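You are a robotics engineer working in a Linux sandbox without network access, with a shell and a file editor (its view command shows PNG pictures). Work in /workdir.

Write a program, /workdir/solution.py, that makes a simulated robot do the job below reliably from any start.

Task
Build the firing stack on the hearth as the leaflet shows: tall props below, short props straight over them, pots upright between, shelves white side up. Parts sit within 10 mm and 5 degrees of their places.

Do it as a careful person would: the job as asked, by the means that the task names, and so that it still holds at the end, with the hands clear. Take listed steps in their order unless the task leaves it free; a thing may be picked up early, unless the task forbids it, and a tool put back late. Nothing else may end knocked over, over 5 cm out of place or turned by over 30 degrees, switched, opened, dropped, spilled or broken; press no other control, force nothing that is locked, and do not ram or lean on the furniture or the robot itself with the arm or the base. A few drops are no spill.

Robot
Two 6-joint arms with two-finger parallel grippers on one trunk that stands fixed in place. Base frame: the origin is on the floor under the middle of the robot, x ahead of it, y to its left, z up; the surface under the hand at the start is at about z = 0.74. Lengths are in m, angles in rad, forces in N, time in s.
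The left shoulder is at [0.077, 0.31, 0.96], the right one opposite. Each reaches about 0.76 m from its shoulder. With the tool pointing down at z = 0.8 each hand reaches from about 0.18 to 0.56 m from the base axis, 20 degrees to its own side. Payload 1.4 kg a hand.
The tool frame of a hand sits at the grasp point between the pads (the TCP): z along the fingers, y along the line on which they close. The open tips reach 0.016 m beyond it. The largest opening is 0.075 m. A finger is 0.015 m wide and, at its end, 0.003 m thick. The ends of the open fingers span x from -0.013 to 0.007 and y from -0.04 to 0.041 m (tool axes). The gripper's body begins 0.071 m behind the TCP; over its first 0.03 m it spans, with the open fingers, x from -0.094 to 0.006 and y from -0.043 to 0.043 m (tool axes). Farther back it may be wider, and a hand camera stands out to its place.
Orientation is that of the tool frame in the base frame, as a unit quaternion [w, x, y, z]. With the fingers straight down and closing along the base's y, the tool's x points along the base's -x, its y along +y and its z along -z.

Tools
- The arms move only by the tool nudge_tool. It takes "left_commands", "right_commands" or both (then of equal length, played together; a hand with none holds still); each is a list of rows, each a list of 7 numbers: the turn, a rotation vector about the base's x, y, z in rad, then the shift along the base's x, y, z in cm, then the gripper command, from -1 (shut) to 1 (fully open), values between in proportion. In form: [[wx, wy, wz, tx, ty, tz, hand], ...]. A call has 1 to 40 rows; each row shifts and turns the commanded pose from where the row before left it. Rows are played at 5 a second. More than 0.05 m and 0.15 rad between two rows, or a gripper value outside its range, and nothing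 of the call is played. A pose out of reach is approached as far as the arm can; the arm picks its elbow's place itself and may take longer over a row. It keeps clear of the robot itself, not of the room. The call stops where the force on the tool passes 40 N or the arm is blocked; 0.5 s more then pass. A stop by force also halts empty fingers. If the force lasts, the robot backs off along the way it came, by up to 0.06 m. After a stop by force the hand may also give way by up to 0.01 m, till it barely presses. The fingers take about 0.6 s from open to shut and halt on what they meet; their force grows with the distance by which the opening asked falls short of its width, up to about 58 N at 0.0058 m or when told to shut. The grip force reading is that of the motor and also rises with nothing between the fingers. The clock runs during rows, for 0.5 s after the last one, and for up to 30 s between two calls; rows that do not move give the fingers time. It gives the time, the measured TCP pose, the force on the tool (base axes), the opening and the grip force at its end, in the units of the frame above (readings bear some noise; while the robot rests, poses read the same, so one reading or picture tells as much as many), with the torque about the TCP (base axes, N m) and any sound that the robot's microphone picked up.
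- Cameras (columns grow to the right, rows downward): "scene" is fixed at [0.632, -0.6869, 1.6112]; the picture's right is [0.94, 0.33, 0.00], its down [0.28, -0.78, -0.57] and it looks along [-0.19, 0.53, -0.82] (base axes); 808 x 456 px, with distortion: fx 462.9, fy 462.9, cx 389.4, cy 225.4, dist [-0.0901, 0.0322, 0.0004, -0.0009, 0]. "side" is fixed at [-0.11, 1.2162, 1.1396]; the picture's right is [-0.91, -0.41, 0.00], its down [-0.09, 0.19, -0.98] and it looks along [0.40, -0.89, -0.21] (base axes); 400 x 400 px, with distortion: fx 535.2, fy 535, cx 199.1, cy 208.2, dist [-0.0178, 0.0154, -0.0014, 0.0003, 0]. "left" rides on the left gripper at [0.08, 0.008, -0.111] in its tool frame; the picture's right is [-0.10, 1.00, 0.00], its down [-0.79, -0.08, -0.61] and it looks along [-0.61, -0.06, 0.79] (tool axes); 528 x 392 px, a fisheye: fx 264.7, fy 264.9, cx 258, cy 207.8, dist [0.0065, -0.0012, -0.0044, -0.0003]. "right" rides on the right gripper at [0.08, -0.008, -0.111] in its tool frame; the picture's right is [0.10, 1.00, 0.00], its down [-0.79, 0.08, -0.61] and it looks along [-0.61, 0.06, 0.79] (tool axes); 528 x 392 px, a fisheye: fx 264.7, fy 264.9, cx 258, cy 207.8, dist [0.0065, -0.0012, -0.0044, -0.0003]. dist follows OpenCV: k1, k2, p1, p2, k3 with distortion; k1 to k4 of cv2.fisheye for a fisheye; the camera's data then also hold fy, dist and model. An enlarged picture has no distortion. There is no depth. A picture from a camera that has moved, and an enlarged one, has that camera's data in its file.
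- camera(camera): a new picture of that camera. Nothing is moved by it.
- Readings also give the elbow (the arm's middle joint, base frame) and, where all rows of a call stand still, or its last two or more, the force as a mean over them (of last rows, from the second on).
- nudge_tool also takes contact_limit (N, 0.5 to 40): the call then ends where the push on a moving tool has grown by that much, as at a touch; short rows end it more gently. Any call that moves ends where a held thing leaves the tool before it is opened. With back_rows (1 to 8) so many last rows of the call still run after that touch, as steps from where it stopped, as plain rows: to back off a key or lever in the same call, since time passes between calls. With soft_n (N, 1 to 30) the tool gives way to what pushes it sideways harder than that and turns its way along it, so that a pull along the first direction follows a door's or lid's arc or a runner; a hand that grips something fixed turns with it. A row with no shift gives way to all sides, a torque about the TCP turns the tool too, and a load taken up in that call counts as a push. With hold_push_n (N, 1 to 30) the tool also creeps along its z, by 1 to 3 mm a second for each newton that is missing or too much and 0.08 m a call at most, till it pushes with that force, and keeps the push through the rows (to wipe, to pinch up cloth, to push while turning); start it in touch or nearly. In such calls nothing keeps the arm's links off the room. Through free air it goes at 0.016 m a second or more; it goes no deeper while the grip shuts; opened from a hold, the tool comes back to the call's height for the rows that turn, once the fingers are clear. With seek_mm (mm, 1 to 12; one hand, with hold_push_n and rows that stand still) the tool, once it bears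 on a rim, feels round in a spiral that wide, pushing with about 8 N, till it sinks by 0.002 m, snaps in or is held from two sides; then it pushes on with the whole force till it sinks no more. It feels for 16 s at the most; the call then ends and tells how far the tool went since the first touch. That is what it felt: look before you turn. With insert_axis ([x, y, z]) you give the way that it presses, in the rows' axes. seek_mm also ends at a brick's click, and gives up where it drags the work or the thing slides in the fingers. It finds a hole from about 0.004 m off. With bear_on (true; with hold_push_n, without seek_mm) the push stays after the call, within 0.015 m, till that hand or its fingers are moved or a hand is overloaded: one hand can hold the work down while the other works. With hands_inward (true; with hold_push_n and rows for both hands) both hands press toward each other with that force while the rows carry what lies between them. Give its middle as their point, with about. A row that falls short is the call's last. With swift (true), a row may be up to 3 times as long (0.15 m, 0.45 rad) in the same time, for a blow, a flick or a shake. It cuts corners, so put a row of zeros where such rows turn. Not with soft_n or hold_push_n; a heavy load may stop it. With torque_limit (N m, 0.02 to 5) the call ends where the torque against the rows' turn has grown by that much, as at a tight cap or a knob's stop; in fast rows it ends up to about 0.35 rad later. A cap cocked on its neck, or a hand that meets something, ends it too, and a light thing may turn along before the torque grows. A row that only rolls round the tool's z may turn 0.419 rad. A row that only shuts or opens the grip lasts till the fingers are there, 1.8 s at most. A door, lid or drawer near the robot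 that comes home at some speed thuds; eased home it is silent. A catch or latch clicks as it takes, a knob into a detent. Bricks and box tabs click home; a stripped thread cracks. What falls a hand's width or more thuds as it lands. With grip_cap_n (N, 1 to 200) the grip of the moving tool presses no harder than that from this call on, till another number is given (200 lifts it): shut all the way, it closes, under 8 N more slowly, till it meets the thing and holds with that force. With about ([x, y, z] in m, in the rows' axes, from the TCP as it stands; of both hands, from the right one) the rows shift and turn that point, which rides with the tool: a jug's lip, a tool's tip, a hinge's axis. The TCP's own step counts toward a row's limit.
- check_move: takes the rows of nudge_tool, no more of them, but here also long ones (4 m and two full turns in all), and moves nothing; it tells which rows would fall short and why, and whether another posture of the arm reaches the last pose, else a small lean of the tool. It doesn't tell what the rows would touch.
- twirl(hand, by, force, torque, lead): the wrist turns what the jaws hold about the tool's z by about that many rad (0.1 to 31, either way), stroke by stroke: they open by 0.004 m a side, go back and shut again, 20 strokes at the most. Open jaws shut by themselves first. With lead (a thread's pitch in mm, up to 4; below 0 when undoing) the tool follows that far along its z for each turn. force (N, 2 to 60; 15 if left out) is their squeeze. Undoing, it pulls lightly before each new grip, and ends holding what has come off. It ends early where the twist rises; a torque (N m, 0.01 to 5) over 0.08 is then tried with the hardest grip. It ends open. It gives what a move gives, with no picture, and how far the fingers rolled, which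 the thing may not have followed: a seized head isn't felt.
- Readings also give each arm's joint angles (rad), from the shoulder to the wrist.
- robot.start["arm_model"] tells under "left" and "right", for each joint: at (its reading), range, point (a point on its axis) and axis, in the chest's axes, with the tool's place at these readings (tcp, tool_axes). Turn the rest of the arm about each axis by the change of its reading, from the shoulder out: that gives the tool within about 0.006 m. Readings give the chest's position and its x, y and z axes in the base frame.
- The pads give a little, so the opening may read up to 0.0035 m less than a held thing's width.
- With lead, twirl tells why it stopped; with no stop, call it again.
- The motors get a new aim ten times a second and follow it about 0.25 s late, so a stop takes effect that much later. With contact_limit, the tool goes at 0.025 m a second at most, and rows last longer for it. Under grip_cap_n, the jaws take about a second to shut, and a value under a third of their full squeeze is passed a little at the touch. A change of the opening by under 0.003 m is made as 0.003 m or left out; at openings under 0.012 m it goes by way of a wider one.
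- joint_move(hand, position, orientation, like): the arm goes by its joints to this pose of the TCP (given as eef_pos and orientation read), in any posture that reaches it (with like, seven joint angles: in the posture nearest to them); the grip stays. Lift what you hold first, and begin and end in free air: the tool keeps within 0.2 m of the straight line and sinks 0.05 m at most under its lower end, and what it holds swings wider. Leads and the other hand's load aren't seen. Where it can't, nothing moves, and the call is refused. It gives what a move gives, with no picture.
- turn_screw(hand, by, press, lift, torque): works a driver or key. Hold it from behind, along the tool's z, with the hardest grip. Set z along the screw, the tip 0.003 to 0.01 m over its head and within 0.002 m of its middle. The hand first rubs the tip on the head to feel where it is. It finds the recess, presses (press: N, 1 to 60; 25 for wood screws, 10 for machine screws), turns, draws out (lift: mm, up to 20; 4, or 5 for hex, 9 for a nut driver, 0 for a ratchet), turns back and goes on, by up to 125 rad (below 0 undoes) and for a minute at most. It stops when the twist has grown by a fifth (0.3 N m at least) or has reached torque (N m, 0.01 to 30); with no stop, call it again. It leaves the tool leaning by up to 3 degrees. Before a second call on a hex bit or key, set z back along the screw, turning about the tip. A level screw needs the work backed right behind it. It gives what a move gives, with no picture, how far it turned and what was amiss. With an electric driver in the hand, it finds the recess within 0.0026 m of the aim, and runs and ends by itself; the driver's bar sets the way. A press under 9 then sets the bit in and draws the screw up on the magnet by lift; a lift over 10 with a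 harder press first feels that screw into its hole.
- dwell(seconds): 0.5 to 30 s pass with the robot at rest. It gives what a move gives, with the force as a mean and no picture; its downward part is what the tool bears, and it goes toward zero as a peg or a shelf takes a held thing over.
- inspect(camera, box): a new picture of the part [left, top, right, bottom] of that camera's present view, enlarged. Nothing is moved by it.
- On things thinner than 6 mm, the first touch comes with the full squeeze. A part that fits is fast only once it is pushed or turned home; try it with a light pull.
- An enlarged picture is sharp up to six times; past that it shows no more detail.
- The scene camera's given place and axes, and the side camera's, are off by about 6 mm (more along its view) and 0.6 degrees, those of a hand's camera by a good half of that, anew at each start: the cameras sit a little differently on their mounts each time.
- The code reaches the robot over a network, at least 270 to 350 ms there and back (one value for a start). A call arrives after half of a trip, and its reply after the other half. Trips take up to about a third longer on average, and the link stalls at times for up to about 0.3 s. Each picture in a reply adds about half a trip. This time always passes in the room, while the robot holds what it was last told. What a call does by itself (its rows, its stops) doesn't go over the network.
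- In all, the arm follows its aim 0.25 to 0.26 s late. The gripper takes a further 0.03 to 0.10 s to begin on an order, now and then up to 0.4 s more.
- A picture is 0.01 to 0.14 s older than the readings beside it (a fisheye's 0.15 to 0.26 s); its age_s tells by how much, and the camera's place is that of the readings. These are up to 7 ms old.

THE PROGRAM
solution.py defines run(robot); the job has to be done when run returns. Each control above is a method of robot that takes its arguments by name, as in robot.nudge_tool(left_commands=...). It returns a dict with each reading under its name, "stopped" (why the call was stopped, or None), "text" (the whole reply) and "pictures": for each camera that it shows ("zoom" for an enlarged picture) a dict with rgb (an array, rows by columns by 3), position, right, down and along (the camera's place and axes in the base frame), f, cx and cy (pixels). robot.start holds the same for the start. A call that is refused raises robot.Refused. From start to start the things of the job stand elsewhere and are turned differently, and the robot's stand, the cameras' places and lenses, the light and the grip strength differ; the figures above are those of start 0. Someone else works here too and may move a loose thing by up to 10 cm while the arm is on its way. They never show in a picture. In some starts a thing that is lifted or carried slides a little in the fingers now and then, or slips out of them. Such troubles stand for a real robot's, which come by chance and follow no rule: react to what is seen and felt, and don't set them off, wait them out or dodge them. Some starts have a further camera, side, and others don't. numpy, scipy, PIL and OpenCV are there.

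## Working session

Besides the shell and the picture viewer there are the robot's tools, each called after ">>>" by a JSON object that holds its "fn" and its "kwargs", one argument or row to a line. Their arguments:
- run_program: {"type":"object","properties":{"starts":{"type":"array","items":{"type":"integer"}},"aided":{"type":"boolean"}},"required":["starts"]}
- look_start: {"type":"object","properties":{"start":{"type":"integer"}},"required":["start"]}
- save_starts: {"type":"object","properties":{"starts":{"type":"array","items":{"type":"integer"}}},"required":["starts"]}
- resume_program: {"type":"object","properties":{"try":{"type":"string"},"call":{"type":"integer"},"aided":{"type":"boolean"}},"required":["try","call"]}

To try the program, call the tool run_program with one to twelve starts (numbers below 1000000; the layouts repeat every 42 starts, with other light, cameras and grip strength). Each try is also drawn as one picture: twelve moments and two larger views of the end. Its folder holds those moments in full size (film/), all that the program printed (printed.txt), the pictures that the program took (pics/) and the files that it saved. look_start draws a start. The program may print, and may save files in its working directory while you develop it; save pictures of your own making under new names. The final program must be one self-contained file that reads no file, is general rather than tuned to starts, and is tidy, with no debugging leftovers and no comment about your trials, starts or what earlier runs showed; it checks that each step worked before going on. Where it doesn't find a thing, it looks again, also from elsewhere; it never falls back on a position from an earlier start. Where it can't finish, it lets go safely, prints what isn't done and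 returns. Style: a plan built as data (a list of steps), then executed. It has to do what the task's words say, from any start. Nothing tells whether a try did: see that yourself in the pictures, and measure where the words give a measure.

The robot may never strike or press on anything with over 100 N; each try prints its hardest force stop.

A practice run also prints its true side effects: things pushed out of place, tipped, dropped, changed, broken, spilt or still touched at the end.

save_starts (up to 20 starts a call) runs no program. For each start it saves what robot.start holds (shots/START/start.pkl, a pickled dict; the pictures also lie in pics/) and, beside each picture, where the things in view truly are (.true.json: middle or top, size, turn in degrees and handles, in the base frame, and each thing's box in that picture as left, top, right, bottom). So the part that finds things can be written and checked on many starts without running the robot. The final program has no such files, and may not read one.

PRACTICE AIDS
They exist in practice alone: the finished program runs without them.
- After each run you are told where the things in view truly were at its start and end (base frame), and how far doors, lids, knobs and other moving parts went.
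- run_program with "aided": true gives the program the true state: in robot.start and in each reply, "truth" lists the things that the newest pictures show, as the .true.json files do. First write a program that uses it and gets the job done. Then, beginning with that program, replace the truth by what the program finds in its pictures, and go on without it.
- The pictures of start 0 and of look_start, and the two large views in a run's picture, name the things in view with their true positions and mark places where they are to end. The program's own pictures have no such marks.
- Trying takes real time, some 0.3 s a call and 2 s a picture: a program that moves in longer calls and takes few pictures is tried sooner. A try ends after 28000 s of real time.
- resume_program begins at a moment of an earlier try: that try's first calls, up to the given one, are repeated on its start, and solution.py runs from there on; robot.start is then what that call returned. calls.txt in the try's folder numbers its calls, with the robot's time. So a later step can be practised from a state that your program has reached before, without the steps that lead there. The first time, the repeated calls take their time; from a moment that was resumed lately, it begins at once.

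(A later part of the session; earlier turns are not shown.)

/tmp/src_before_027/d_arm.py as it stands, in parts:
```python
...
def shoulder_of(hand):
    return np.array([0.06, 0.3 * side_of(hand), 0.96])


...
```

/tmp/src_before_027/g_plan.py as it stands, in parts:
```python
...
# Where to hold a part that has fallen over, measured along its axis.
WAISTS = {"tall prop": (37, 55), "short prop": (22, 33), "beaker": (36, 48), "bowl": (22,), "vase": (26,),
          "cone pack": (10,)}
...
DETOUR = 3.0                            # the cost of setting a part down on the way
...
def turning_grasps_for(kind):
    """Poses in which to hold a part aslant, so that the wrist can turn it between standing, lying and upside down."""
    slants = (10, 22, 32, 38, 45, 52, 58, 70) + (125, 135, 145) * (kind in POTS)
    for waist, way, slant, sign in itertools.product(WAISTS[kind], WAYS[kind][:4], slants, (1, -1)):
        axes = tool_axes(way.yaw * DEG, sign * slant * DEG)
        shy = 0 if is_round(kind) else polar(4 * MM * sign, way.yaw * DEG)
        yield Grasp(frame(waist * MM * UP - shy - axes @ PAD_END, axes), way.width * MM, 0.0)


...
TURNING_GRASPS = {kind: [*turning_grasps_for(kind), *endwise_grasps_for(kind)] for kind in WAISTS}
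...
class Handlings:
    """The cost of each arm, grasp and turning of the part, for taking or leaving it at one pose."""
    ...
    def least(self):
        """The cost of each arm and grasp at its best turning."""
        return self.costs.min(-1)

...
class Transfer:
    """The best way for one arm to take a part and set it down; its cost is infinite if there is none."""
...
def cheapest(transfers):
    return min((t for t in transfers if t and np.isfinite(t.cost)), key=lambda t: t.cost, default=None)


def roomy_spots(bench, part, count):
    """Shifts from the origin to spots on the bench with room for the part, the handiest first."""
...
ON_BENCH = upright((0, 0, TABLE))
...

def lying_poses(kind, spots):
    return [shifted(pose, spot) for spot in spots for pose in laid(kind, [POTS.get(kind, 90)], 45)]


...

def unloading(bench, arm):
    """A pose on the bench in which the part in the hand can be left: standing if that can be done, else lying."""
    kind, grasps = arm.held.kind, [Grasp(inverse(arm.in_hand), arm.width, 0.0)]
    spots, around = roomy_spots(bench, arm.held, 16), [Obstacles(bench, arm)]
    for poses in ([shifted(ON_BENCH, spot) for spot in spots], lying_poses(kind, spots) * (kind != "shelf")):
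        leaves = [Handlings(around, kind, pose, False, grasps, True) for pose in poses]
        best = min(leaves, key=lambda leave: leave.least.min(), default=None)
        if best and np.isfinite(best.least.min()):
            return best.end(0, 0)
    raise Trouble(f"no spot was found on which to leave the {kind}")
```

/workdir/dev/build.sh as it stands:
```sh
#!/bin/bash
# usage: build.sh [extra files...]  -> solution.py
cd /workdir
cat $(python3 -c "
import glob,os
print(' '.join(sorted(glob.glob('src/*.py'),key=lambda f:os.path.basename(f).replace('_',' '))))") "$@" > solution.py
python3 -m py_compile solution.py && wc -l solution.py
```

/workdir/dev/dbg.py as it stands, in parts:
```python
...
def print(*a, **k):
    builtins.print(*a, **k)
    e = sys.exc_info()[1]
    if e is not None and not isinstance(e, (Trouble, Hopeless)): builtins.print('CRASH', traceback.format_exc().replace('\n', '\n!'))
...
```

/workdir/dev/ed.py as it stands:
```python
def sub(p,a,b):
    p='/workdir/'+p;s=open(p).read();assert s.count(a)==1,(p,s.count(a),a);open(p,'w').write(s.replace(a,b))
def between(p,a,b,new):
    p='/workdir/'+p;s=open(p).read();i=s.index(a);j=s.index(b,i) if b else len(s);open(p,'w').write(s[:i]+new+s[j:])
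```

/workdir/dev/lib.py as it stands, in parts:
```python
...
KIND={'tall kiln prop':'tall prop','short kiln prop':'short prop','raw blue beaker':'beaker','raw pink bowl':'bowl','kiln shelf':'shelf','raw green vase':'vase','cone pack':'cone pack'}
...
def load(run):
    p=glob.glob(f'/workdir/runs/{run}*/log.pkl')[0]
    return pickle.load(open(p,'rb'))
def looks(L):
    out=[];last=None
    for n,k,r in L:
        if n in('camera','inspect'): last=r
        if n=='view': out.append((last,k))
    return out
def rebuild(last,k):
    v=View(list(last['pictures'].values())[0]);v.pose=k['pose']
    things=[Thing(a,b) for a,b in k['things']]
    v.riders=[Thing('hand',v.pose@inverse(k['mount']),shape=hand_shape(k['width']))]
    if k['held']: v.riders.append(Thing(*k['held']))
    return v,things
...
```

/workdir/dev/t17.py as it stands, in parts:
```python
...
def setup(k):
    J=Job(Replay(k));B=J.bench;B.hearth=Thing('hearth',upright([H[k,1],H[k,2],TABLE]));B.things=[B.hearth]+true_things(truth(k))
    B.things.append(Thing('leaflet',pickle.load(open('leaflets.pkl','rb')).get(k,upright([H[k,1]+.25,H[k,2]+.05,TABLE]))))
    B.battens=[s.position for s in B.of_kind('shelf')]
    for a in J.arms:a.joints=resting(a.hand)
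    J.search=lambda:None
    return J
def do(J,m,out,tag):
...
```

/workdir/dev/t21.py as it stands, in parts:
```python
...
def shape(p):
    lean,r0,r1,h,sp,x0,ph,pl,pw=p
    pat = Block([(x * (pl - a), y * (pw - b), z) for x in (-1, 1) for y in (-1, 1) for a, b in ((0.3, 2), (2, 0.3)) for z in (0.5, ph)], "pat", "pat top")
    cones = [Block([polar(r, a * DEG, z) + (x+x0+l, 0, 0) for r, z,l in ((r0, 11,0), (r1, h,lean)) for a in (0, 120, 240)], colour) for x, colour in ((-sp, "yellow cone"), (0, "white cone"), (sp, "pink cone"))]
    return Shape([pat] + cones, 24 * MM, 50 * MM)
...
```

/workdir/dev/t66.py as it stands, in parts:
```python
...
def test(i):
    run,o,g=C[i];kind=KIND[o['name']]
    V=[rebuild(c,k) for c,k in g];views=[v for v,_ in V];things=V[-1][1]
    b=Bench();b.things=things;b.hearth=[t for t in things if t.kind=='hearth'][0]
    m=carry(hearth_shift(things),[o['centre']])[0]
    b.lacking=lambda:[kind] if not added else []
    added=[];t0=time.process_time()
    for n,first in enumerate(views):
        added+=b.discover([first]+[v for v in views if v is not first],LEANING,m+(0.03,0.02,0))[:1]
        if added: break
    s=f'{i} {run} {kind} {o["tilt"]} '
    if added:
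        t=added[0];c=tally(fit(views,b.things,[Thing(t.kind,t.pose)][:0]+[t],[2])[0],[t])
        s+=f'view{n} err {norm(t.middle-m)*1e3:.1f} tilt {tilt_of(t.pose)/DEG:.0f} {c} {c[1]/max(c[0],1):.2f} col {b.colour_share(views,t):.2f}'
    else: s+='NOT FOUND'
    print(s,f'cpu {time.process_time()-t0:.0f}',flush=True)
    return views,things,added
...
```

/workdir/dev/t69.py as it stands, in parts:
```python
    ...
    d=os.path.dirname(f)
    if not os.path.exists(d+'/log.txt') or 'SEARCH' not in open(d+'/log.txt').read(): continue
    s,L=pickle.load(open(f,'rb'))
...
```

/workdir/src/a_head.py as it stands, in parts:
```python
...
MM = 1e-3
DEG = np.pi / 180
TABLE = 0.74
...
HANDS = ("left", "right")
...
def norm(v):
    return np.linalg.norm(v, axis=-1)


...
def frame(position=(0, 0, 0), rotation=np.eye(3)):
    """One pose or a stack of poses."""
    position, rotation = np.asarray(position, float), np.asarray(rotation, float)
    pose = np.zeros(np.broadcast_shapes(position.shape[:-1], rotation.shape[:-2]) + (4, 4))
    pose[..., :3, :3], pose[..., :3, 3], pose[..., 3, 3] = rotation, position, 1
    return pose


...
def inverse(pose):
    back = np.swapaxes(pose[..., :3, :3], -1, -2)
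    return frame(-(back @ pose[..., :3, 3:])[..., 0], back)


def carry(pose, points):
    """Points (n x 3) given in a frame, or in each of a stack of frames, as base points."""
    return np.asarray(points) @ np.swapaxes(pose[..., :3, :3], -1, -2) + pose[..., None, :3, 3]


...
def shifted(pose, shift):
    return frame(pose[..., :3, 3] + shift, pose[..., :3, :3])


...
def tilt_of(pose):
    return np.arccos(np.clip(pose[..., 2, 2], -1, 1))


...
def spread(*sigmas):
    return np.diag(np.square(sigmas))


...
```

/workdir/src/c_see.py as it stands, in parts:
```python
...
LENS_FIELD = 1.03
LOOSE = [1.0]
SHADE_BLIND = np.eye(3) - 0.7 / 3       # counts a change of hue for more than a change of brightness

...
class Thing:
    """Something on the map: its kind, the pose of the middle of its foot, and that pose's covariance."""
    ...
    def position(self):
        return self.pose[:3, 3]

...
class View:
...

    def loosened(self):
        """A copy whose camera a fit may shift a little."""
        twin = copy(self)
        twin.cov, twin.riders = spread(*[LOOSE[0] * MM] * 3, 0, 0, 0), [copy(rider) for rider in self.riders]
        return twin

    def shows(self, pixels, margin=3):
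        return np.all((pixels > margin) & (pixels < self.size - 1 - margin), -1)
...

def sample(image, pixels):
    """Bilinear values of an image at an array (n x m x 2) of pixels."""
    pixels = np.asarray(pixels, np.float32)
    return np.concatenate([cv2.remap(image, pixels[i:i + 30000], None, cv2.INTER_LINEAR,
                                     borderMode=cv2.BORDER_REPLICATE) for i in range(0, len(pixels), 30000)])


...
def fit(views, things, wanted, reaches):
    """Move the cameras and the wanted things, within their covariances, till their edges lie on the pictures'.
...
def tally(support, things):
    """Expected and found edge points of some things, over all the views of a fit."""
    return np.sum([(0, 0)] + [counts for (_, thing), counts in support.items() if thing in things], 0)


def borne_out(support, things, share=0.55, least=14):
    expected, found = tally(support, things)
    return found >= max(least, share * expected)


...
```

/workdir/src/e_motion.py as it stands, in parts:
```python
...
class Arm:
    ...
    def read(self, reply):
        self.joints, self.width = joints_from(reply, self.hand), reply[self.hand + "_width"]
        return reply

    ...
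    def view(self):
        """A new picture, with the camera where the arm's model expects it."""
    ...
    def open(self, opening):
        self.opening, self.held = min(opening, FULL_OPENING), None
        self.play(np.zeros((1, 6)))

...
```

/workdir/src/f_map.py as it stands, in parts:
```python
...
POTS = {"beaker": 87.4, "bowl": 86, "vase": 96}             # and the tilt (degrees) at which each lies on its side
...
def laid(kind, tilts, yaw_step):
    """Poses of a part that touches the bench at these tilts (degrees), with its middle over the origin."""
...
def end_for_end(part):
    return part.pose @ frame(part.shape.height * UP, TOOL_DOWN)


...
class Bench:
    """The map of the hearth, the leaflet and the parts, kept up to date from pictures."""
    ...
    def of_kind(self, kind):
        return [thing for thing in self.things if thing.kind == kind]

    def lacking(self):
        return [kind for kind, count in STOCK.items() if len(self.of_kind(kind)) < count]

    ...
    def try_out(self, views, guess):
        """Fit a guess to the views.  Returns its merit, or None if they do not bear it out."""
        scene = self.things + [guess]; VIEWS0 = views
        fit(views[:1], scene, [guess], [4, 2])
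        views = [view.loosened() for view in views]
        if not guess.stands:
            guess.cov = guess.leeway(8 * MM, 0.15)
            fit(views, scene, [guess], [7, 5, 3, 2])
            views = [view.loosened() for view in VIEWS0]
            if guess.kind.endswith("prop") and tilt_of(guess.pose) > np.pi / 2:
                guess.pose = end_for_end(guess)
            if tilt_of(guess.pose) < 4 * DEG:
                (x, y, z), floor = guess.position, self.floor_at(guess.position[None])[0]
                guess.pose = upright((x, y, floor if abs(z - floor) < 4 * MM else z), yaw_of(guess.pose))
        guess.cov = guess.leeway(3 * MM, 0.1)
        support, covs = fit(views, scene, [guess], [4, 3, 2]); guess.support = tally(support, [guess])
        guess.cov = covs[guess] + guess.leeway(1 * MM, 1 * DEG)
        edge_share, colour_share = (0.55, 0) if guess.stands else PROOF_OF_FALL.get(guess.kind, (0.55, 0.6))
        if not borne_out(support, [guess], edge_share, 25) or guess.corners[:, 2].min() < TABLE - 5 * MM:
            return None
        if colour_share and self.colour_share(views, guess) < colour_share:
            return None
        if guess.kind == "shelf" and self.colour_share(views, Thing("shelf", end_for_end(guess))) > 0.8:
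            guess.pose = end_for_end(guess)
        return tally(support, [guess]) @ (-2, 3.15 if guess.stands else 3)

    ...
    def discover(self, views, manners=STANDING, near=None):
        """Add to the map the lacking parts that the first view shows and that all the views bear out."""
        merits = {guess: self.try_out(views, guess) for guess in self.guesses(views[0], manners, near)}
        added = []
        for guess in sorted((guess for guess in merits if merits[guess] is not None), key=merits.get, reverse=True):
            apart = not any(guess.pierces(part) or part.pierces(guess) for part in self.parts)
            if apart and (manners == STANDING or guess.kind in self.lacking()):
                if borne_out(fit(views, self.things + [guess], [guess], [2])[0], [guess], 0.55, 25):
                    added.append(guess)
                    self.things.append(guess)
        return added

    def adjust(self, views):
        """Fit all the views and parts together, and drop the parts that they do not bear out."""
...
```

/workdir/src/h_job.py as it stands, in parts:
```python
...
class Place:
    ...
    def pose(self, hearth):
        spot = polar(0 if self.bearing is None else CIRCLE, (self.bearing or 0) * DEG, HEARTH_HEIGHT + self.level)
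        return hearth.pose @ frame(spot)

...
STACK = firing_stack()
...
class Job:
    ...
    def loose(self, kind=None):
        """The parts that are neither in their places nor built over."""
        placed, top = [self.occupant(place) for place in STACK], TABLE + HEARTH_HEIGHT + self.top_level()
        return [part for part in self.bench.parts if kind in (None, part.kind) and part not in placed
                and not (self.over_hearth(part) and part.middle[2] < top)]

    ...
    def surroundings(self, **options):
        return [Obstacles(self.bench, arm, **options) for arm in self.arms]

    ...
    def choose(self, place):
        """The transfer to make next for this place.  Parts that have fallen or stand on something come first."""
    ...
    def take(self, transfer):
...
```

```bash
cd /workdir && python3 - <<'E'
import sys; sys.path.insert(0,'dev')
from ed import sub
sub('src/c_see.py','''    def loosened(self):
        """A copy whose camera a fit may shift a little."""
        twin = copy(self)
        twin.cov, twin.riders = spread(*[LOOSE[0] * MM] * 3, 0, 0, 0), [copy(rider) for rider in self.riders]
        return twin

''','')
sub('src/c_see.py','\nLOOSE = [1.0]','')
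sub('src/c_see.py','''def sample(image, pixels):''','''def loosened(views):
    """Copies of the views, whose cameras a fit may shift a little."""
    twins = [copy(view) for view in views]
    for twin in twins:
        twin.cov, twin.riders = spread(*[0.5 * MM] * 3, 0, 0, 0), [copy(rider) for rider in twin.riders]
    return twins


def sample(image, pixels):''')
sub('src/f_map.py','; VIEWS0 = views','')
sub('src/f_map.py','''        views = [view.loosened() for view in views]
''','')
sub('src/f_map.py','''            fit(views, scene, [guess], [7, 5, 3, 2])
            views = [view.loosened() for view in VIEWS0]
''','''            fit(loosened(views), scene, [guess], [7, 5, 3, 2])
''')
sub('src/f_map.py','fit(views, scene, [guess], [4, 3, 2]); guess.support = tally(support, [guess])','fit(loosened(views), scene, [guess], [4, 3, 2])')
sub('src/f_map.py','@ (-2, 3.15 if guess.stands else 3)','@ (-1.2, 3.15 if guess.stands else 3)')
sub('src/f_map.py','if borne_out(fit(views, self.things + [guess], [guess], [2])[0], [guess], 0.55, 25):','if borne_out(fit(loosened(views), self.things + [guess], [guess], [3, 2])[0], [guess], 0.55, 25):')
E
cd dev; cat > t75.py <<'E'
# replay of the survey's discovery from logged views
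from lib import *
import gc
def hearth_shift(H):
    G=np.array([round(H.position[0]/.05+.2)*.05-.01,round(H.position[1]/.05)*.05,TABLE])
    return H.pose@frame(-G)
runs=sorted(glob.glob('/workdir/runs/02[3-8]_*/log.pkl'))
for f in runs[int(sys.argv[1])::2]:
    d=os.path.dirname(f);txt=open(d+'/log.txt').read().split('\n')
    a=next(i for i,l in enumerate(txt) if l.startswith('GAUGE'));b_=next(i for i,l in enumerate(txt) if l.startswith(('SURVEY','SEARCH')))
    ids=[int(l.split()[0][4:]) for l in txt[a:b_] if l.startswith('   look') and '[0 0]' not in l]
    s,L=pickle.load(open(f,'rb'));K=looks(L);K=[K[i] for i in ids];del L;gc.collect()
    T={}
    for c,k in K:
        for o in c['truth']:
            if o['name'] in KIND: T[o['name'],tuple(o['centre'])]=o
    b=Bench();th=rebuild(*K[-1])[1];b.things=[t for t in th if t.kind in('hearth','leaflet')];b.hearth=b.of_kind('hearth')[0];views=[];t0=time.process_time()
    for c,k in K:
        views.insert(0,rebuild(c,k)[0]);b.discover(views)
    n1=len(b.parts)
    def report():
        M=hearth_shift(b.hearth);bad=[];errs=[]
        for p in b.parts:
            e=min([norm(carry(M,[o['centre']])[0]-p.middle) for o in T.values() if KIND[o['name']]==p.kind],default=1)
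            if e>.012: bad.append((p.kind,(p.middle*1e3).round().tolist()))
            else: errs.append(e)
        return len(errs),bad
    r1=report()
    b.adjust(views)
    for first in views: b.discover([first]+[v for v in views if v is not first])
    print(os.path.basename(d),len(views),'first',*r1,'end',*report(),b.lacking(),f'cpu {time.process_time()-t0:.0f}',flush=True)
E
export OMP_NUM_THREADS=1 OPENBLAS_NUM_THREADS=1; (python3 t75.py 0 > /tmp/a0.out 2>&1 & python3 t75.py 1 > /tmp/a1.out 2>&1; wait); sort /tmp/a0.out /tmp/a1.out
```

```text
023_start25 14 first 16 [] end 16 [] [] cpu 21
023_start29 14 first 16 [] end 16 [] [] cpu 26
023_start30 14 first 16 [] end 16 [] [] cpu 23
023_start31 14 first 16 [] end 16 [] [] cpu 26
023_start32 14 first 16 [] end 16 [] [] cpu 22
024_start33 14 first 16 [] end 16 [] [] cpu 18
024_start34 14 first 16 [] end 16 [] [] cpu 21
024_start35 14 first 16 [] end 16 [] [] cpu 24
024_start37 14 first 16 [] end 16 [] [] cpu 17
024_start38 14 first 16 [] end 16 [] [] cpu 20
024_start39 14 first 16 [] end 16 [] [] cpu 22
025_start42 14 first 16 [] end 16 [] [] cpu 20
025_start43 14 first 16 [] end 16 [] [] cpu 21
025_start44 14 first 16 [] end 16 [] [] cpu 19
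025_start45 14 first 16 [] end 16 [] [] cpu 15
025_start46 14 first 16 [] end 16 [] [] cpu 36
025_start47 14 first 16 [] end 16 [] [] cpu 20
025_start48 14 first 16 [] end 16 [] [] cpu 19
025_start49 14 first 16 [] end 16 [] [] cpu 24
025_start50 14 first 16 [] end 16 [] [] cpu 23
025_start51 14 first 16 [] end 16 [] [] cpu 20
025_start52 14 first 16 [] end 16 [] [] cpu 23
025_start54 14 first 16 [] end 16 [] [] cpu 19
026_start52 14 first 16 [] end 16 [] [] cpu 24
026_start62 14 first 16 [] end 16 [] [] cpu 22
026_start63 14 first 16 [] end 16 [] [] cpu 26
027_start55 14 first 16 [] end 16 [] [] cpu 18
027_start56 14 first 16 [] end 16 [] [] cpu 24
027_start57 14 first 16 [] end 16 [] [] cpu 23
027_start58 14 first 16 [] end 16 [] [] cpu 23
028_start55 14 first 16 [] end 16 [] [] cpu 17
028_start56 14 first 16 [] end 16 [] [] cpu 25
028_start59 14 first 16 [] end 16 [] [] cpu 19
028_start60 14 first 16 [] end 16 [] [] cpu 21
028_start61 14 first 15 [('tall prop', [405.0, -109.0, 777.0])] end 16 [] [] cpu 26
028_start64 14 first 16 [] end 16 [] [] cpu 20
```

```bash
cd /workdir && python3 - <<'E'
import sys; sys.path.insert(0,'dev')
from ed import sub
s=open('src/g_plan.py').read()
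a=s.index('def lying_poses');b=s.index('def unloading')
s=s[:a]+'''def resting_poses(kind, spots):
    """Poses on these spots in which a part stands, then those in which it lies, then those that are upside down."""
    yield [shifted(ON_BENCH, spot) for spot in spots]
    if kind != "shelf":
        yield [shifted(pose, spot) for spot in spots[:6] for pose in laid(kind, [POTS.get(kind, 90)], 45)]
    if kind in POTS:
        yield [shifted(pose, spot) for spot in spots for pose in laid(kind, [180], 360)]


def righting(bench, part, around):
    """The best transfer that stands a fallen part up, or else leaves it so that the next ones can."""
    kind, grasps, spots = part.kind, TURNING_GRASPS[part.kind], roomy_spots(bench, part, 16)
    takes = [Handlings(around, kind, pose, True, grasps)
             for pose in [part.pose] + [end_for_end(part)] * kind.endswith("prop")]
    if not spots or np.isinf(min(take.least.min() for take in takes)):
        return None
    best, onward = None, None
    for poses in resting_poses(kind, spots):
        leaves = [Handlings(around, kind, pose, False, grasps, True) for pose in poses]
        afters = [0 if onward is None else (leave.least + onward).min() + DETOUR for leave in leaves]
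        best = cheapest([best] + [Transfer(part, take, *end) for take in takes for end in zip(leaves, afters)])
        if best and best.cost < 4 * DETOUR:
            break
        onward = np.min([leave.least + after for leave, after in zip(leaves, afters)], 0)
    return best


'''+s[b:]
s=s.replace('''    for poses in ([shifted(ON_BENCH, spot) for spot in spots], lying_poses(kind, spots) * (kind != "shelf")):''','''    for poses in resting_poses(kind, spots):''')
s=s.replace('(125, 135, 145) * (kind in POTS)','(125, 135, 145, 160) * (kind in POTS)')
open('src/g_plan.py','w').write(s)
E
cd dev; cat t17.py | head -60; cat > t76.py <<'E'
from t17 import *
def case(k,i,rng,tilt):
    J=setup(k);B=J.bench
    for pl in STACK[:i]:
        p=min(J.loose(pl.kind),key=lambda p:rng.random());p.pose=pl.pose(B.hearth)
    pl=STACK[i];part=min(J.loose(pl.kind),key=lambda p:rng.random());o=part.position*[1,1,0]
    for _ in range(200):
        P=laid(part.kind,[tilt],10);P=P[rng.integers(len(P))]
        part.pose=shifted(P,o+np.r_[rng.normal(0,.03,2),0])
        c=part.corners
        if all(np.min(norm(c[:,:2]-t.position[:2]))>t.shape.radius for t in B.parts+[B.hearth] if t is not part) and (carry(inverse(B.of_kind('leaflet')[0].pose),c)[:,0].max()<0): break
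    return J,part,pl
for n in range(int(sys.argv[1]),40,2):
    rng=np.random.default_rng(n);k=n%40;i=rng.choice([i for i,p in enumerate(STACK) if p.kind=='bowl'])
    J,part,pl=case(k,i,rng,float(sys.argv[2]));out=[];t0=time.time();m0=part.middle
    sh=shoulder_of(HANDS[int(m0[1]<0)]);d=m0-sh
    ok=False;steps=0;seq=[]
    try:
        for steps in range(1,9):
            t=J.choose(pl);seq.append(f'{t.part.kind[:4]}{tilt_of(t.end)/DEG:.0f}:{t.cost:.1f}');do(J,t,out,'')
            if part.stands: ok=True;break
    except (Trouble,Hopeless) as e: out.append(str(e))
    print('OK ' if ok else 'BAD',n,steps,'dist %.2f'%norm(d[:2]),'NOROUTE'*('NOROUTE' in ''.join(out)),*seq,f'{time.time()-t0:.0f}s',flush=True)
E
export OMP_NUM_THREADS=1 OPENBLAS_NUM_THREADS=1; (timeout 560 python3 t76.py 0 180 > /tmp/a0.out 2>&1 & timeout 560 python3 t76.py 1 180 > /tmp/a1.out 2>&1; wait); sort -k2 -n /tmp/a0.out /tmp/a1.out
```

```text
from lib import *
H=np.load('hearths.npy')
def setup(k):
    J=Job(Replay(k));B=J.bench;B.hearth=Thing('hearth',upright([H[k,1],H[k,2],TABLE]));B.things=[B.hearth]+true_things(truth(k))
    B.things.append(Thing('leaflet',pickle.load(open('leaflets.pkl','rb')).get(k,upright([H[k,1]+.25,H[k,2]+.05,TABLE]))))
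    B.battens=[s.position for s in B.of_kind('shelf')]
    for a in J.arms:a.joints=resting(a.hand)
    J.search=lambda:None
    return J
def do(J,m,out,tag):
    a=m.arm;goal=m.part.pose@m.hold;B=J.bench
    for o in J.arms:
        if o is not a:o.joints=resting(o.hand)
    O=Obstacles(B,a,but=[m.part]);g=[O.gap(a.joints_for(p)[None],m.opening,foot=carry(z,m.part.shape.corners)[:,2].min())[0]*1e3 for p,z in ((goal,m.part.pose),(m.end@m.grasp.pose,m.end))]
    rr=''
    try:
        L=Obstacles(B,a).route(goal,m.opening);a.joints=a.joints_for(goal);a.held=m.part;a.in_hand=inverse(m.grasp.pose);B.things.remove(m.part)
        L=Obstacles(B,a).route(m.end@m.grasp.pose,m.grasp.width)
    except Trouble as e: rr=' NOROUTE%d'%bool(a.held)
    if a.held: B.things.append(m.part)
    a.held=None;a.joints=a.joints_for(m.end@m.grasp.pose);m.part.pose=m.end
    if not tag and m.end[2,3]<0.77: tag='RELAY '
    pit=lambda T:(180-tilt_of(T)/DEG)*np.sign(1e-9-T[2,0])
    if tag or rr or min(g)<5: out.append(f"{tag}{m.part.kind}{a.hand[0].upper()} p{pit(goal):.0f}/{pit(m.end@m.grasp.pose):.0f} g{g[0]:.0f}/{g[1]:.0f} c{m.cost:.0f}{rr}")
if __name__=='__main__':
  for k in map(int,sys.argv[1:]):
    J=setup(k);out=[];t0=time.time();last=None
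    for pl in STACK:
        if not J.loose(pl.kind): out.append('none '+pl.kind);continue
        try:
            if pl.kind!=last:
                for _ in range(3):
                    m=J.hemmed_in()
                    if not m:break
                    do(J,m,out,'EARLY ')
            last=pl.kind
            for _ in range(4):
                do(J,J.choose(pl),out,'')
                if J.is_filled(pl):break
            else: out.append('FAIL loop')
        except Trouble as e: out.append('FAIL '+str(e))
    print(k,'%.0fs'%(time.time()-t0),' | '.join(out),flush=True)
BAD 0 1 dist 0.38  4s
BAD 1 2 dist 0.38  bowl0:2.8 6s
BAD 2 1 dist 0.42  4s
BAD 3 1 dist 0.41  4s
BAD 4 1 dist 0.47  3s
BAD 5 2 dist 0.67  shel0:2.8 4s
BAD 6 2 dist 0.41  bowl0:1.6 5s
BAD 7 1 dist 0.59  2s
BAD 8 1 dist 0.45  4s
BAD 9 2 dist 0.44  bowl0:0.5 5s
BAD 10 1 dist 0.43  3s
BAD 11 8 dist 0.30  bowl0:0.5 bowl0:2.0 bowl0:1.7 bowl0:1.7 bowl0:1.7 bowl0:1.7 bowl0:1.7 bowl0:1.7 5s
BAD 12 2 dist 0.36  bowl0:1.1 5s
BAD 13 1 dist 0.45  4s
BAD 14 8 dist 0.65  bowl0:0.8 bowl0:1.4 bowl0:2.1 bowl0:2.1 bowl0:2.1 bowl0:2.1 bowl0:2.1 bowl0:2.1 5s
BAD 15 1 dist 0.45  5s
BAD 16 2 dist 0.52  bowl0:0.9 4s
BAD 17 1 dist 0.27  6s
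BAD 18 1 dist 0.55  4s
BAD 19 2 dist 0.65  bowl0:1.0 1s
BAD 20 1 dist 0.55  4s
BAD 21 8 dist 0.64  bowl0:0.7 bowl0:1.0 bowl0:1.7 bowl0:1.7 bowl0:1.7 bowl0:1.7 bowl0:1.7 bowl0:1.7 6s
BAD 22 1 dist 0.33  4s
BAD 23 8 dist 0.21  bowl0:0.4 bowl0:1.1 bowl0:1.5 bowl0:1.5 bowl0:1.5 bowl0:1.5 bowl0:1.5 bowl0:1.5 7s
BAD 24 2 dist 0.27  bowl0:0.8 7s
BAD 25 2 dist 0.56  bowl0:1.0 6s
BAD 26 1 dist 0.39  4s
BAD 27 8 dist 0.35  bowl0:0.5 bowl0:3.4 bowl0:1.8 bowl0:1.8 bowl0:1.8 bowl0:1.8 bowl0:1.8 bowl0:1.8 9s
BAD 28 2 dist 0.45  bowl0:0.3 8s
BAD 29 2 dist 0.65  shel0:3.0 4s
BAD 30 8 dist 0.23  bowl0:0.4 bowl0:1.1 bowl0:1.5 bowl0:1.5 bowl0:1.5 bowl0:1.5 bowl0:1.5 bowl0:1.5 7s
BAD 31 2 dist 0.51  bowl0:1.1 6s
BAD 32 1 dist 0.56  3s
BAD 33 1 dist 0.52  3s
BAD 34 8 dist 0.36  bowl0:0.5 bowl0:1.2 bowl0:1.8 bowl0:1.8 bowl0:1.8 bowl0:1.8 bowl0:1.8 bowl0:1.8 7s
BAD 35 8 dist 0.34  bowl0:0.9 bowl0:2.0 bowl0:1.7 bowl0:1.7 bowl0:1.7 bowl0:1.7 bowl0:1.7 bowl0:1.7 5s
BAD 36 2 dist 0.59  bowl0:2.1 4s
BAD 37 8 dist 0.31  bowl0:0.4 bowl0:2.5 bowl0:1.7 bowl0:1.7 bowl0:1.7 bowl0:1.7 bowl0:1.7 bowl0:1.7 5s
BAD 38 8 dist 0.42  bowl0:0.8 bowl0:3.3 bowl0:2.1 bowl0:2.1 bowl0:2.1 bowl0:2.1 bowl0:2.1 bowl0:2.1 4s
BAD 39 1 dist 0.23  4s
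```

```bash
cd /workdir/dev && cat > t77.py <<'E'
from t17 import *
J=setup(0);B=J.bench;B.things=[B.hearth]+B.of_kind('leaflet');kind='bowl'
part=Thing(kind,laid(kind,[180],360)[0]);spots=roomy_spots(B,part,16);around=J.surroundings()
print(B.hearth.position,np.round(spots,2)[:,:2].tolist())
sl=(10,22,32,38,45,52,58,70,125,135,145,160)
G=TURNING_GRASPS[kind]
names=[s*g for s in sl for g in(1,-1)]+['e','e']
res=[]
for poses in resting_poses(kind,spots):
    res.append(np.min([Handlings(around,kind,p,False,G,True).least for p in poses],0))
for i,n in enumerate(names): print(n,*[r[:,i].round(1) for r in res])
E
python3 t77.py
```

```text
[0.44 0.   0.74] [[0.29, -0.15], [0.29, 0.15], [0.29, -0.21], [0.29, 0.21], [0.32, -0.27], [0.29, 0.27], [0.32, -0.33], [0.32, 0.33], [0.38, -0.36], [0.38, 0.36], [0.32, -0.39], [0.32, 0.39], [0.29, -0.09], [0.29, 0.09], [0.44, -0.39], [0.44, 0.39]]
10 [0.1 0.1] [inf inf] [inf inf]
-10 [0.1 0.1] [inf inf] [inf inf]
22 [0.1 0.1] [inf inf] [inf inf]
-22 [0.1 0.1] [inf inf] [inf inf]
32 [0.1 0.1] [inf inf] [inf inf]
-32 [0.2 0.2] [0.7 0.7] [inf inf]
38 [0.1 0.1] [inf inf] [inf inf]
-38 [0.2 0.3] [0.2 0.2] [inf inf]
45 [0.1 0.1] [0.4 0.4] [inf inf]
-45 [2.6 2.6] [0.2 0.2] [inf inf]
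52 [0.2 0.2] [0.2 0.2] [inf inf]
-52 [inf inf] [0.2 0.2] [inf inf]
58 [inf inf] [0.2 0.2] [inf inf]
-58 [inf inf] [0.2 0.2] [inf inf]
70 [inf inf] [0.1 0.1] [inf inf]
-70 [inf inf] [0.1 0.1] [inf inf]
125 [inf inf] [0.2 0.2] [inf inf]
-125 [inf inf] [0.3 0.3] [inf inf]
135 [inf inf] [0.2 0.2] [inf inf]
-135 [inf inf] [inf inf] [0.6 0.6]
145 [inf inf] [inf inf] [0.4 0.5]
-145 [inf inf] [inf inf] [0.5 0.5]
160 [inf inf] [inf inf] [0.3 0.3]
-160 [inf inf] [inf inf] [0.4 0.4]
e [inf inf] [1.3 1.3] [inf inf]
e [inf inf] [1.3 1.4] [inf inf]
```

```bash
cd /workdir && python3 - <<'E'
import sys; sys.path.insert(0,'dev')
from ed import sub
sub('src/g_plan.py','(125, 135, 145, 160) * (kind in POTS)','(125, 130, 135, 140, 160) * (kind in POTS)')
sub('src/g_plan.py','"bowl": (22,), "vase": (26,),','"bowl": (22, 15), "vase": (26,),')
sub('dev/t77.py','125,135,145,160)','125,130,135,140,160)')
sub('dev/t77.py','[s*g for s in sl','[(w,s*g) for w in (22,15) for s in sl')
E
cd dev; python3 t77.py | grep -v "inf inf. .inf inf. .inf inf" | grep "1[2-6][05])"; export OMP_NUM_THREADS=1 OPENBLAS_NUM_THREADS=1; (timeout 560 python3 t76.py 0 180 > /tmp/a0.out 2>&1 & timeout 560 python3 t76.py 1 180 > /tmp/a1.out 2>&1; wait); sort -k2 -n /tmp/a0.out /tmp/a1.out
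```

```text
(22, 125) [inf inf] [0.2 0.2] [inf inf]
(22, -125) [inf inf] [0.3 0.3] [inf inf]
(22, 130) [inf inf] [0.2 0.2] [inf inf]
(22, -130) [inf inf] [0.9 0.9] [1. 1.]
(22, 135) [inf inf] [0.2 0.2] [inf inf]
(22, -135) [inf inf] [inf inf] [0.6 0.6]
(22, 140) [inf inf] [0.7 0.7] [inf inf]
(22, -140) [inf inf] [inf inf] [0.6 0.5]
(22, 160) [inf inf] [inf inf] [0.3 0.3]
(22, -160) [inf inf] [inf inf] [0.4 0.4]
(15, 125) [inf inf] [0.2 0.2] [inf inf]
(15, -125) [inf inf] [0.3 0.3] [inf inf]
(15, 130) [inf inf] [0.2 0.2] [inf inf]
(15, -130) [inf inf] [1.1 1.1] [0.2 0.2]
(15, 135) [inf inf] [0.2 0.2] [inf inf]
(15, -135) [inf inf] [inf inf] [0.1 0.1]
(15, 140) [inf inf] [0.7 0.7] [0.6 0.6]
(15, -140) [inf inf] [inf inf] [0.1 0.1]
(15, 160) [inf inf] [inf inf] [0.1 0.1]
(15, -160) [inf inf] [inf inf] [0.1 0.1]
OK  0 2 dist 0.38  bowl86:4.8 bowl0:0.5 5s
OK  1 2 dist 0.38  bowl86:5.0 bowl0:0.5 4s
OK  2 2 dist 0.42  bowl86:4.8 bowl0:0.5 7s
OK  3 2 dist 0.41  bowl86:4.8 bowl0:0.5 4s
OK  4 2 dist 0.47  bowl86:4.9 bowl0:0.5 4s
OK  5 2 dist 0.67  bowl86:5.3 bowl0:0.5 7s
OK  6 3 dist 0.41  bowl180:8.2 bowl86:5.0 bowl0:0.5 6s
OK  7 2 dist 0.59  bowl86:5.0 bowl0:0.5 3s
OK  8 2 dist 0.45  bowl86:5.1 bowl0:0.6 6s
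OK  9 2 dist 0.44  bowl86:5.2 bowl0:0.5 4s
OK  10 2 dist 0.43  bowl86:5.3 bowl0:0.7 3s
OK  11 2 dist 0.30  bowl86:4.8 bowl0:0.5 6s
OK  12 2 dist 0.36  bowl86:4.9 bowl0:0.6 4s
OK  13 2 dist 0.45  bowl86:4.9 bowl0:0.5 5s
OK  14 2 dist 0.65  bowl86:5.1 bowl0:0.5 5s
OK  15 2 dist 0.45  bowl86:4.8 bowl0:0.5 4s
OK  16 2 dist 0.52  bowl86:5.0 bowl0:0.5 3s
OK  17 2 dist 0.27  bowl86:4.8 bowl0:0.5 4s
OK  18 2 dist 0.55  bowl86:4.8 bowl0:0.5 5s
BAD 19 2 dist 0.65  bowl0:1.0 1s
OK  20 2 dist 0.55  bowl86:4.9 bowl0:0.5 4s
OK  21 2 dist 0.64  bowl86:5.0 bowl0:0.4 4s
OK  22 2 dist 0.33  bowl86:4.8 bowl0:0.5 4s
OK  23 2 dist 0.21  bowl86:5.5 bowl0:0.6 4s
OK  24 2 dist 0.27  bowl86:5.0 bowl0:0.7 4s
OK  25 2 dist 0.56  bowl86:5.3 bowl0:0.6 5s
OK  26 2 dist 0.39  bowl86:5.0 bowl0:0.5 5s
OK  27 2 dist 0.35  bowl86:5.1 bowl0:0.5 4s
OK  28 2 dist 0.45  bowl86:5.0 bowl0:0.5 5s
OK  29 3 dist 0.65  bowl180:9.2 bowl86:4.8 bowl0:0.4 8s
OK  30 2 dist 0.23  bowl86:5.0 bowl0:0.7 6s
OK  31 2 dist 0.51  bowl86:5.0 bowl0:0.6 5s
OK  32 2 dist 0.56  bowl86:5.0 bowl0:0.5 6s
OK  33 2 dist 0.52  bowl86:5.4 bowl0:0.5 4s
OK  34 2 dist 0.36  bowl86:4.9 bowl0:0.5 7s
OK  35 2 dist 0.34  bowl86:4.9 bowl0:0.5 4s
OK  36 2 dist 0.59  bowl86:5.0 bowl0:0.6 4s
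OK  37 2 dist 0.31  bowl86:5.1 bowl0:0.5 4s
OK  38 2 dist 0.42  bowl86:5.0 bowl0:0.6 3s
OK  39 2 dist 0.23  bowl86:4.9 bowl0:0.6 5s
```

```bash
cd /workdir/dev; export OMP_NUM_THREADS=1 OPENBLAS_NUM_THREADS=1; (timeout 560 python3 t39.py 0 50 > /tmp/a0.out 2>&1 & timeout 560 python3 t39.py 50 100 > /tmp/a1.out 2>&1; wait); cat /tmp/a0.out /tmp/a1.out | cut -c1-3 | sort | uniq -c; grep -h "BAD\|NOROUTE\|Error" /tmp/a0.out /tmp/a1.out; cat t39a.out t39b.out | cut -c1-3 | sort | uniq -c; cd ..; dev/build.sh dev/dbg.py; rm -rf runs/00* runs/01[0-6]*
```

```text
      3 BAD
     97 OK 
BAD 20 cone pack 1 rel hearth [ 83. 345.] dist 0.52 axis 30 
BAD 30 tall prop 2 rel hearth [-114.   51.] dist 0.37 axis 134 
BAD 80 cone pack 1 rel hearth [156. 370.] dist 0.54 axis -27 
     24 BAD
    176 OK 
2063 solution.py
```

```bash
cd /workdir; ls; ls runs | tail -8; cat dev/build.sh; cat dev/dbg.py; wc -l src/*.py solution.py
```

```text
__pycache__
dev
pics
runs
shots
solution.py
src
src_v1
start0
027_start57
027_start58
028_start55
028_start56
028_start59
028_start60
028_start61
028_start64
#!/bin/bash
# usage: build.sh [extra files...]  -> solution.py
cd /workdir
cat $(python3 -c "
import glob,os
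print(' '.join(sorted(glob.glob('src/*.py'),key=lambda f:os.path.basename(f).replace('_',' '))))") "$@" > solution.py
python3 -m py_compile solution.py && wc -l solution.py


# ======================================================================== development logging
import pickle, time, traceback, sys
np.set_printoptions(precision=1, suppress=True, linewidth=200)
_LOG = []; _run = run; _JOB = []; _T = [0.0, None]; _S = {}; _CFG = dict(drop=0.6, most=3, rows=(7, 11), far=0.0, keep=True, kinds=['vase', 'bowl', 'cone pack'], upto=0, twist=0, far_first=False)
_KIND={'tall kiln prop':'tall prop','short kiln prop':'short prop','raw blue beaker':'beaker','raw pink bowl':'bowl','kiln shelf':'shelf','raw green vase':'vase','cone pack':'cone pack'}
_U = np.r_[[1e3] * 3, [1 / DEG] * 3]
import builtins
def print(*a, **k):
    builtins.print(*a, **k)
    e = sys.exc_info()[1]
    if e is not None and not isinstance(e, (Trouble, Hopeless)): builtins.print('CRASH', traceback.format_exc().replace('\n', '\n!'))
class _Spy:
    def __init__(s, r): s.r = r; s.start = r.start; s.Refused = r.Refused; s.n = 0; s.pics = 0; s.drops = 0; s.rng = np.random.default_rng(int(abs(r.start['left_eef_pos'][0]) * 1e4) + _CFG.get('seed', 0))
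    def __getattr__(s, name):
        f = getattr(s.r, name)
        def g(**k):
            fake = False
            if name == 'nudge_tool' and _S.pop('carry', None) and s.drops < _CFG['most'] and s.rng.random() < _CFG['drop']:
                key = list(k)[0]; R = np.array(k[key]); a = _JOB[0].arms[key[0] == 'r']; n = s.rng.integers(*_CFG['rows'])
                if a.held and n + 3 < len(R) and norm((a.tool[:3, 3] - shoulder_of(a.hand))[:2]) > _CFG['far'] and tilt_of(a.tool @ a.in_hand) < .3 and (_CFG['kinds'] is None or a.held.kind in _CFG['kinds']):
                    R = np.vstack([R[:n + 2], np.zeros((4, 7))]); R[n:, 6] = min(1, 2 * (a.width + .008) / FULL_OPENING - 1); R[-2:, 6] = -1; k = {key: R.tolist()}; fake = True; s.drops += 1; print('FORCED DROP row', n)
            r = f(**k); s.n += 1; _T[0] = r.get('time', 0)
            if fake: r['stopped'] = 'the held thing left the tool'
            if name in ('camera', 'inspect'): _T[1] = r.get('truth'); s.pics += 1
            _LOG.append((name, k, r))
            if name == 'nudge_tool' and _JOB:
                h = 'left' if 'left_commands' in k else 'right'; a = _JOB[0].arms[h == 'right']; R = np.array(k[h + '_commands']); j = joints_from(r, h)
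                T = a.tool_at(j)
                print(f"   #{s.n} t{_T[0]:.0f} {h[0]} {_S.get('m')} n{len(R)} cmd", R[:, 3:6].sum(0) * 10, 'did', difference(T, a.tool)[:3] * 1e3, 'at', T[:3, 3] * 1e3, 'lag', difference(a.tool_at(a.aim + a.sag(j)) if a.in_hand is not None or not a.held else T, T)[:3] * 1e3, 'F', np.array(r[h + '_contact_force']), f"w{r[h+'_width']*1e3:.1f} g{r[h+'_finger_force']}", r['stopped'] or '', *[l for l in r['text'].split('\n') if 'ound' in l or 'hud' in l])
            return r
        return g
def _wrap(cls, name, after=None, before=None):
    f = getattr(cls, name)
    def g(*a, **k):
        if before: before(*a, **k)
        r = f(*a, **k)
        if after: after(r, *a, **k)
        return r
    setattr(cls, name, g)
def _true(t):
    c = [o for o in (_T[1] or []) if _KIND.get(o['name']) == t.kind]
    if not c: return ''
    H = _JOB[0].bench.hearth.position; G = np.array([round(H[0] / .05 + .2) * .05 - .01, round(H[1] / .05) * .05, TABLE]); m = carry(inverse(_JOB[0].bench.hearth.pose), [t.middle])[0] + G
    o = min(c, key=lambda o: norm(np.array(o['centre']) - m)); return f"err{(m - o['centre']) * 1e3} tilt {tilt_of(t.pose) / DEG:.1f}/{o['tilt']}" + (f" yaw {(yaw_of(t.pose) - yaw_of(_JOB[0].bench.hearth.pose))/DEG:.0f}/{o['yaw']}" if t.kind == 'cone pack' else '')
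def _reg0(b, v, a): _S['p'] = v.pose; _S['th'] = list(b.things)
def _reg(s, b, v, a):
    _S['s'] = s; _S['v'] = v
    _LOG.append(('view', dict(pose=v.pose, things=[(t.kind, t.pose) for t in b.things], missed=[(t.kind, t.pose) for t in b.missed], held=a.held and (a.held.kind, a.held.pose), hand=a.hand, mount=a.mount, width=a.width), None))
    low = [(t.kind, c) for (_, t), c in s.items() if c[0] > 20 and c[1] < .4 * c[0]]
    print(f"   look{len([1 for e in _LOG if e[0] == 'view']) - 1} {a.hand[0]}", tally(s, _S['th']), 'corr', difference(v.pose @ inverse(a.mount), _S['p'] @ inverse(a.mount)) * _U, 'LOW' if low else '', *low)
_wrap(Bench, 'register', _reg, _reg0)
_wrap(Bench, 'forget', None, lambda b, p: print('FORGET', p.kind, p.middle * 1e3, _true(p)))
_wrap(Job, '__init__', lambda r, j, *a: _JOB.append(j))
def _found(r, b, views, manners=1, near=None):
    if manners > 1: _LOG.append(('discover', dict(n=len(views)), None))
    if r or manners > 1: print('   found' if manners == 1 else f'FOUND cpu {time.process_time():.0f}', *[(t.kind, (t.middle * 1e3).round().tolist(), _true(t), tally(fit(views, b.things, [Thing(t.kind, t.pose)], [2])[0], b.things).tolist() if 0 else '') for t in r])
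_wrap(Bench, 'discover', _found)
_wrap(Job, 'survey', lambda r, j: print('SURVEY lacking', j.bench.lacking(), 'hearth', j.bench.hearth.position * 1e3, f'{yaw_of(j.bench.hearth.pose) / DEG:.1f}', 'leaflet', [((t.position - j.bench.hearth.position) * 1e3, round(yaw_of(t.pose) / DEG)) for t in j.bench.of_kind('leaflet')], 'mounts', *[np.median(a.mounts, 0)[:3] * 1e3 for a in j.arms]))
_wrap(Job, 'search', None, lambda j: j.bench.lacking() and print('SEARCH', j.bench.lacking(), f'cpu {time.process_time():.0f}'))
_wrap(Job, 'confirm', lambda r, j, a, p: print('   confirm', p.kind, tally(_S['s'], [p]), 'rel', (p.position - j.bench.hearth.position) * 1e3, _true(p)))
def _load(r, j, a):
    print('   load slid', r * _U, _true(a.held)); _LOG.append(('zoom', dict(in_hand=_S['ih']), None))
_wrap(Job, 'check_load', _load, lambda j, a: _S.update(ih=a.in_hand))
_pit = lambda T: (180 - tilt_of(T) / DEG) * np.sign(1e-9 - T[2, 0])
_wrap(Job, 'take', None, lambda j, t: print(f"TAKE {t.part.kind} {t.arm.hand} pitch {_pit(t.part.pose @ t.hold):.0f}/{_pit(t.end @ t.grasp.pose):.0f} tilt {tilt_of(t.part.pose) / DEG:.0f}/{tilt_of(t.end) / DEG:.0f} cost {t.cost:.1f} at", t.part.position * 1e3, f'cpu {time.process_time():.0f}'))
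def _put0(j, a, end): print('PUT', end[:3, 3] * 1e3); _S['part'] = a.held; _S['carry'] = True
_wrap(Job, 'put', lambda r, j, a, end: print(f"DONE {_S['part'].kind} off", difference(_S['part'].pose, end) * _U), _put0)
for _m in ('follow', 'settle', 'lower', 'relax', 'open', 'shut'): _wrap(Arm, _m, lambda r, *a, **k: _S.update(m='glide'), lambda *a, _m=_m, **k: _S.update(m=_m))
_wrap(Arm, 'straighten', lambda r, a: print('GAUGE', a.hand, 'before', _JOB[0].bench.hearth.position * 1e3, f'{yaw_of(_JOB[0].bench.hearth.pose) / DEG:.1f}', 'after', (r @ _JOB[0].bench.hearth.pose)[:3, 3] * 1e3, f'{yaw_of(r @ _JOB[0].bench.hearth.pose) / DEG:.1f}', 'offsets', a.errors[:6] / DEG))
def _twist(r, b, v, a):
    if r and _CFG.get('twist'):
        M = upright(b.hearth.position + (0.01, 0.02, 0), _CFG['twist'] * DEG) @ frame(-b.hearth.position); b.hearth.pose = M @ b.hearth.pose; v.pose = M @ v.pose
_wrap(Bench, 'find_hearth', _twist)
if _CFG.get('far_first'):
    for _k in FAR_TIPS:
        for _g in GRASPS[_k][-5:]: _g.cost -= 4.5
if _CFG.get('upto'):
    _bp = build_plan
    def build_plan(job): return _bp(job)[:_CFG['upto']]
def run(robot):
    spy = _Spy(robot); out = sys.stdout; sys.stdout = open('log.txt', 'w', buffering=1)
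    try: _run(spy)
    except Exception: traceback.print_exc(file=sys.stdout)
    for e in _LOG:
        if e[2]: e[2].pop('text', None)
    if _CFG['keep']: pickle.dump((robot.start, _LOG), open('log.pkl', 'wb'))
    end = ('END calls', spy.n, 'pics', spy.pics, 'filled', sum(_JOB[0].occupant(p) is not None for p in STACK), f'cpu {time.process_time():.0f}')
    print(*end); sys.stdout.close(); sys.stdout = out; print(*end)
   107 src/a_head.py
    92 src/b2_parts.py
    92 src/b_shapes.py
   329 src/c_see.py
    74 src/d_arm.py
   218 src/e_motion.py
   256 src/f_map.py
   339 src/g_plan.py
   466 src/h_job.py
  2063 solution.py
  4036 total
```

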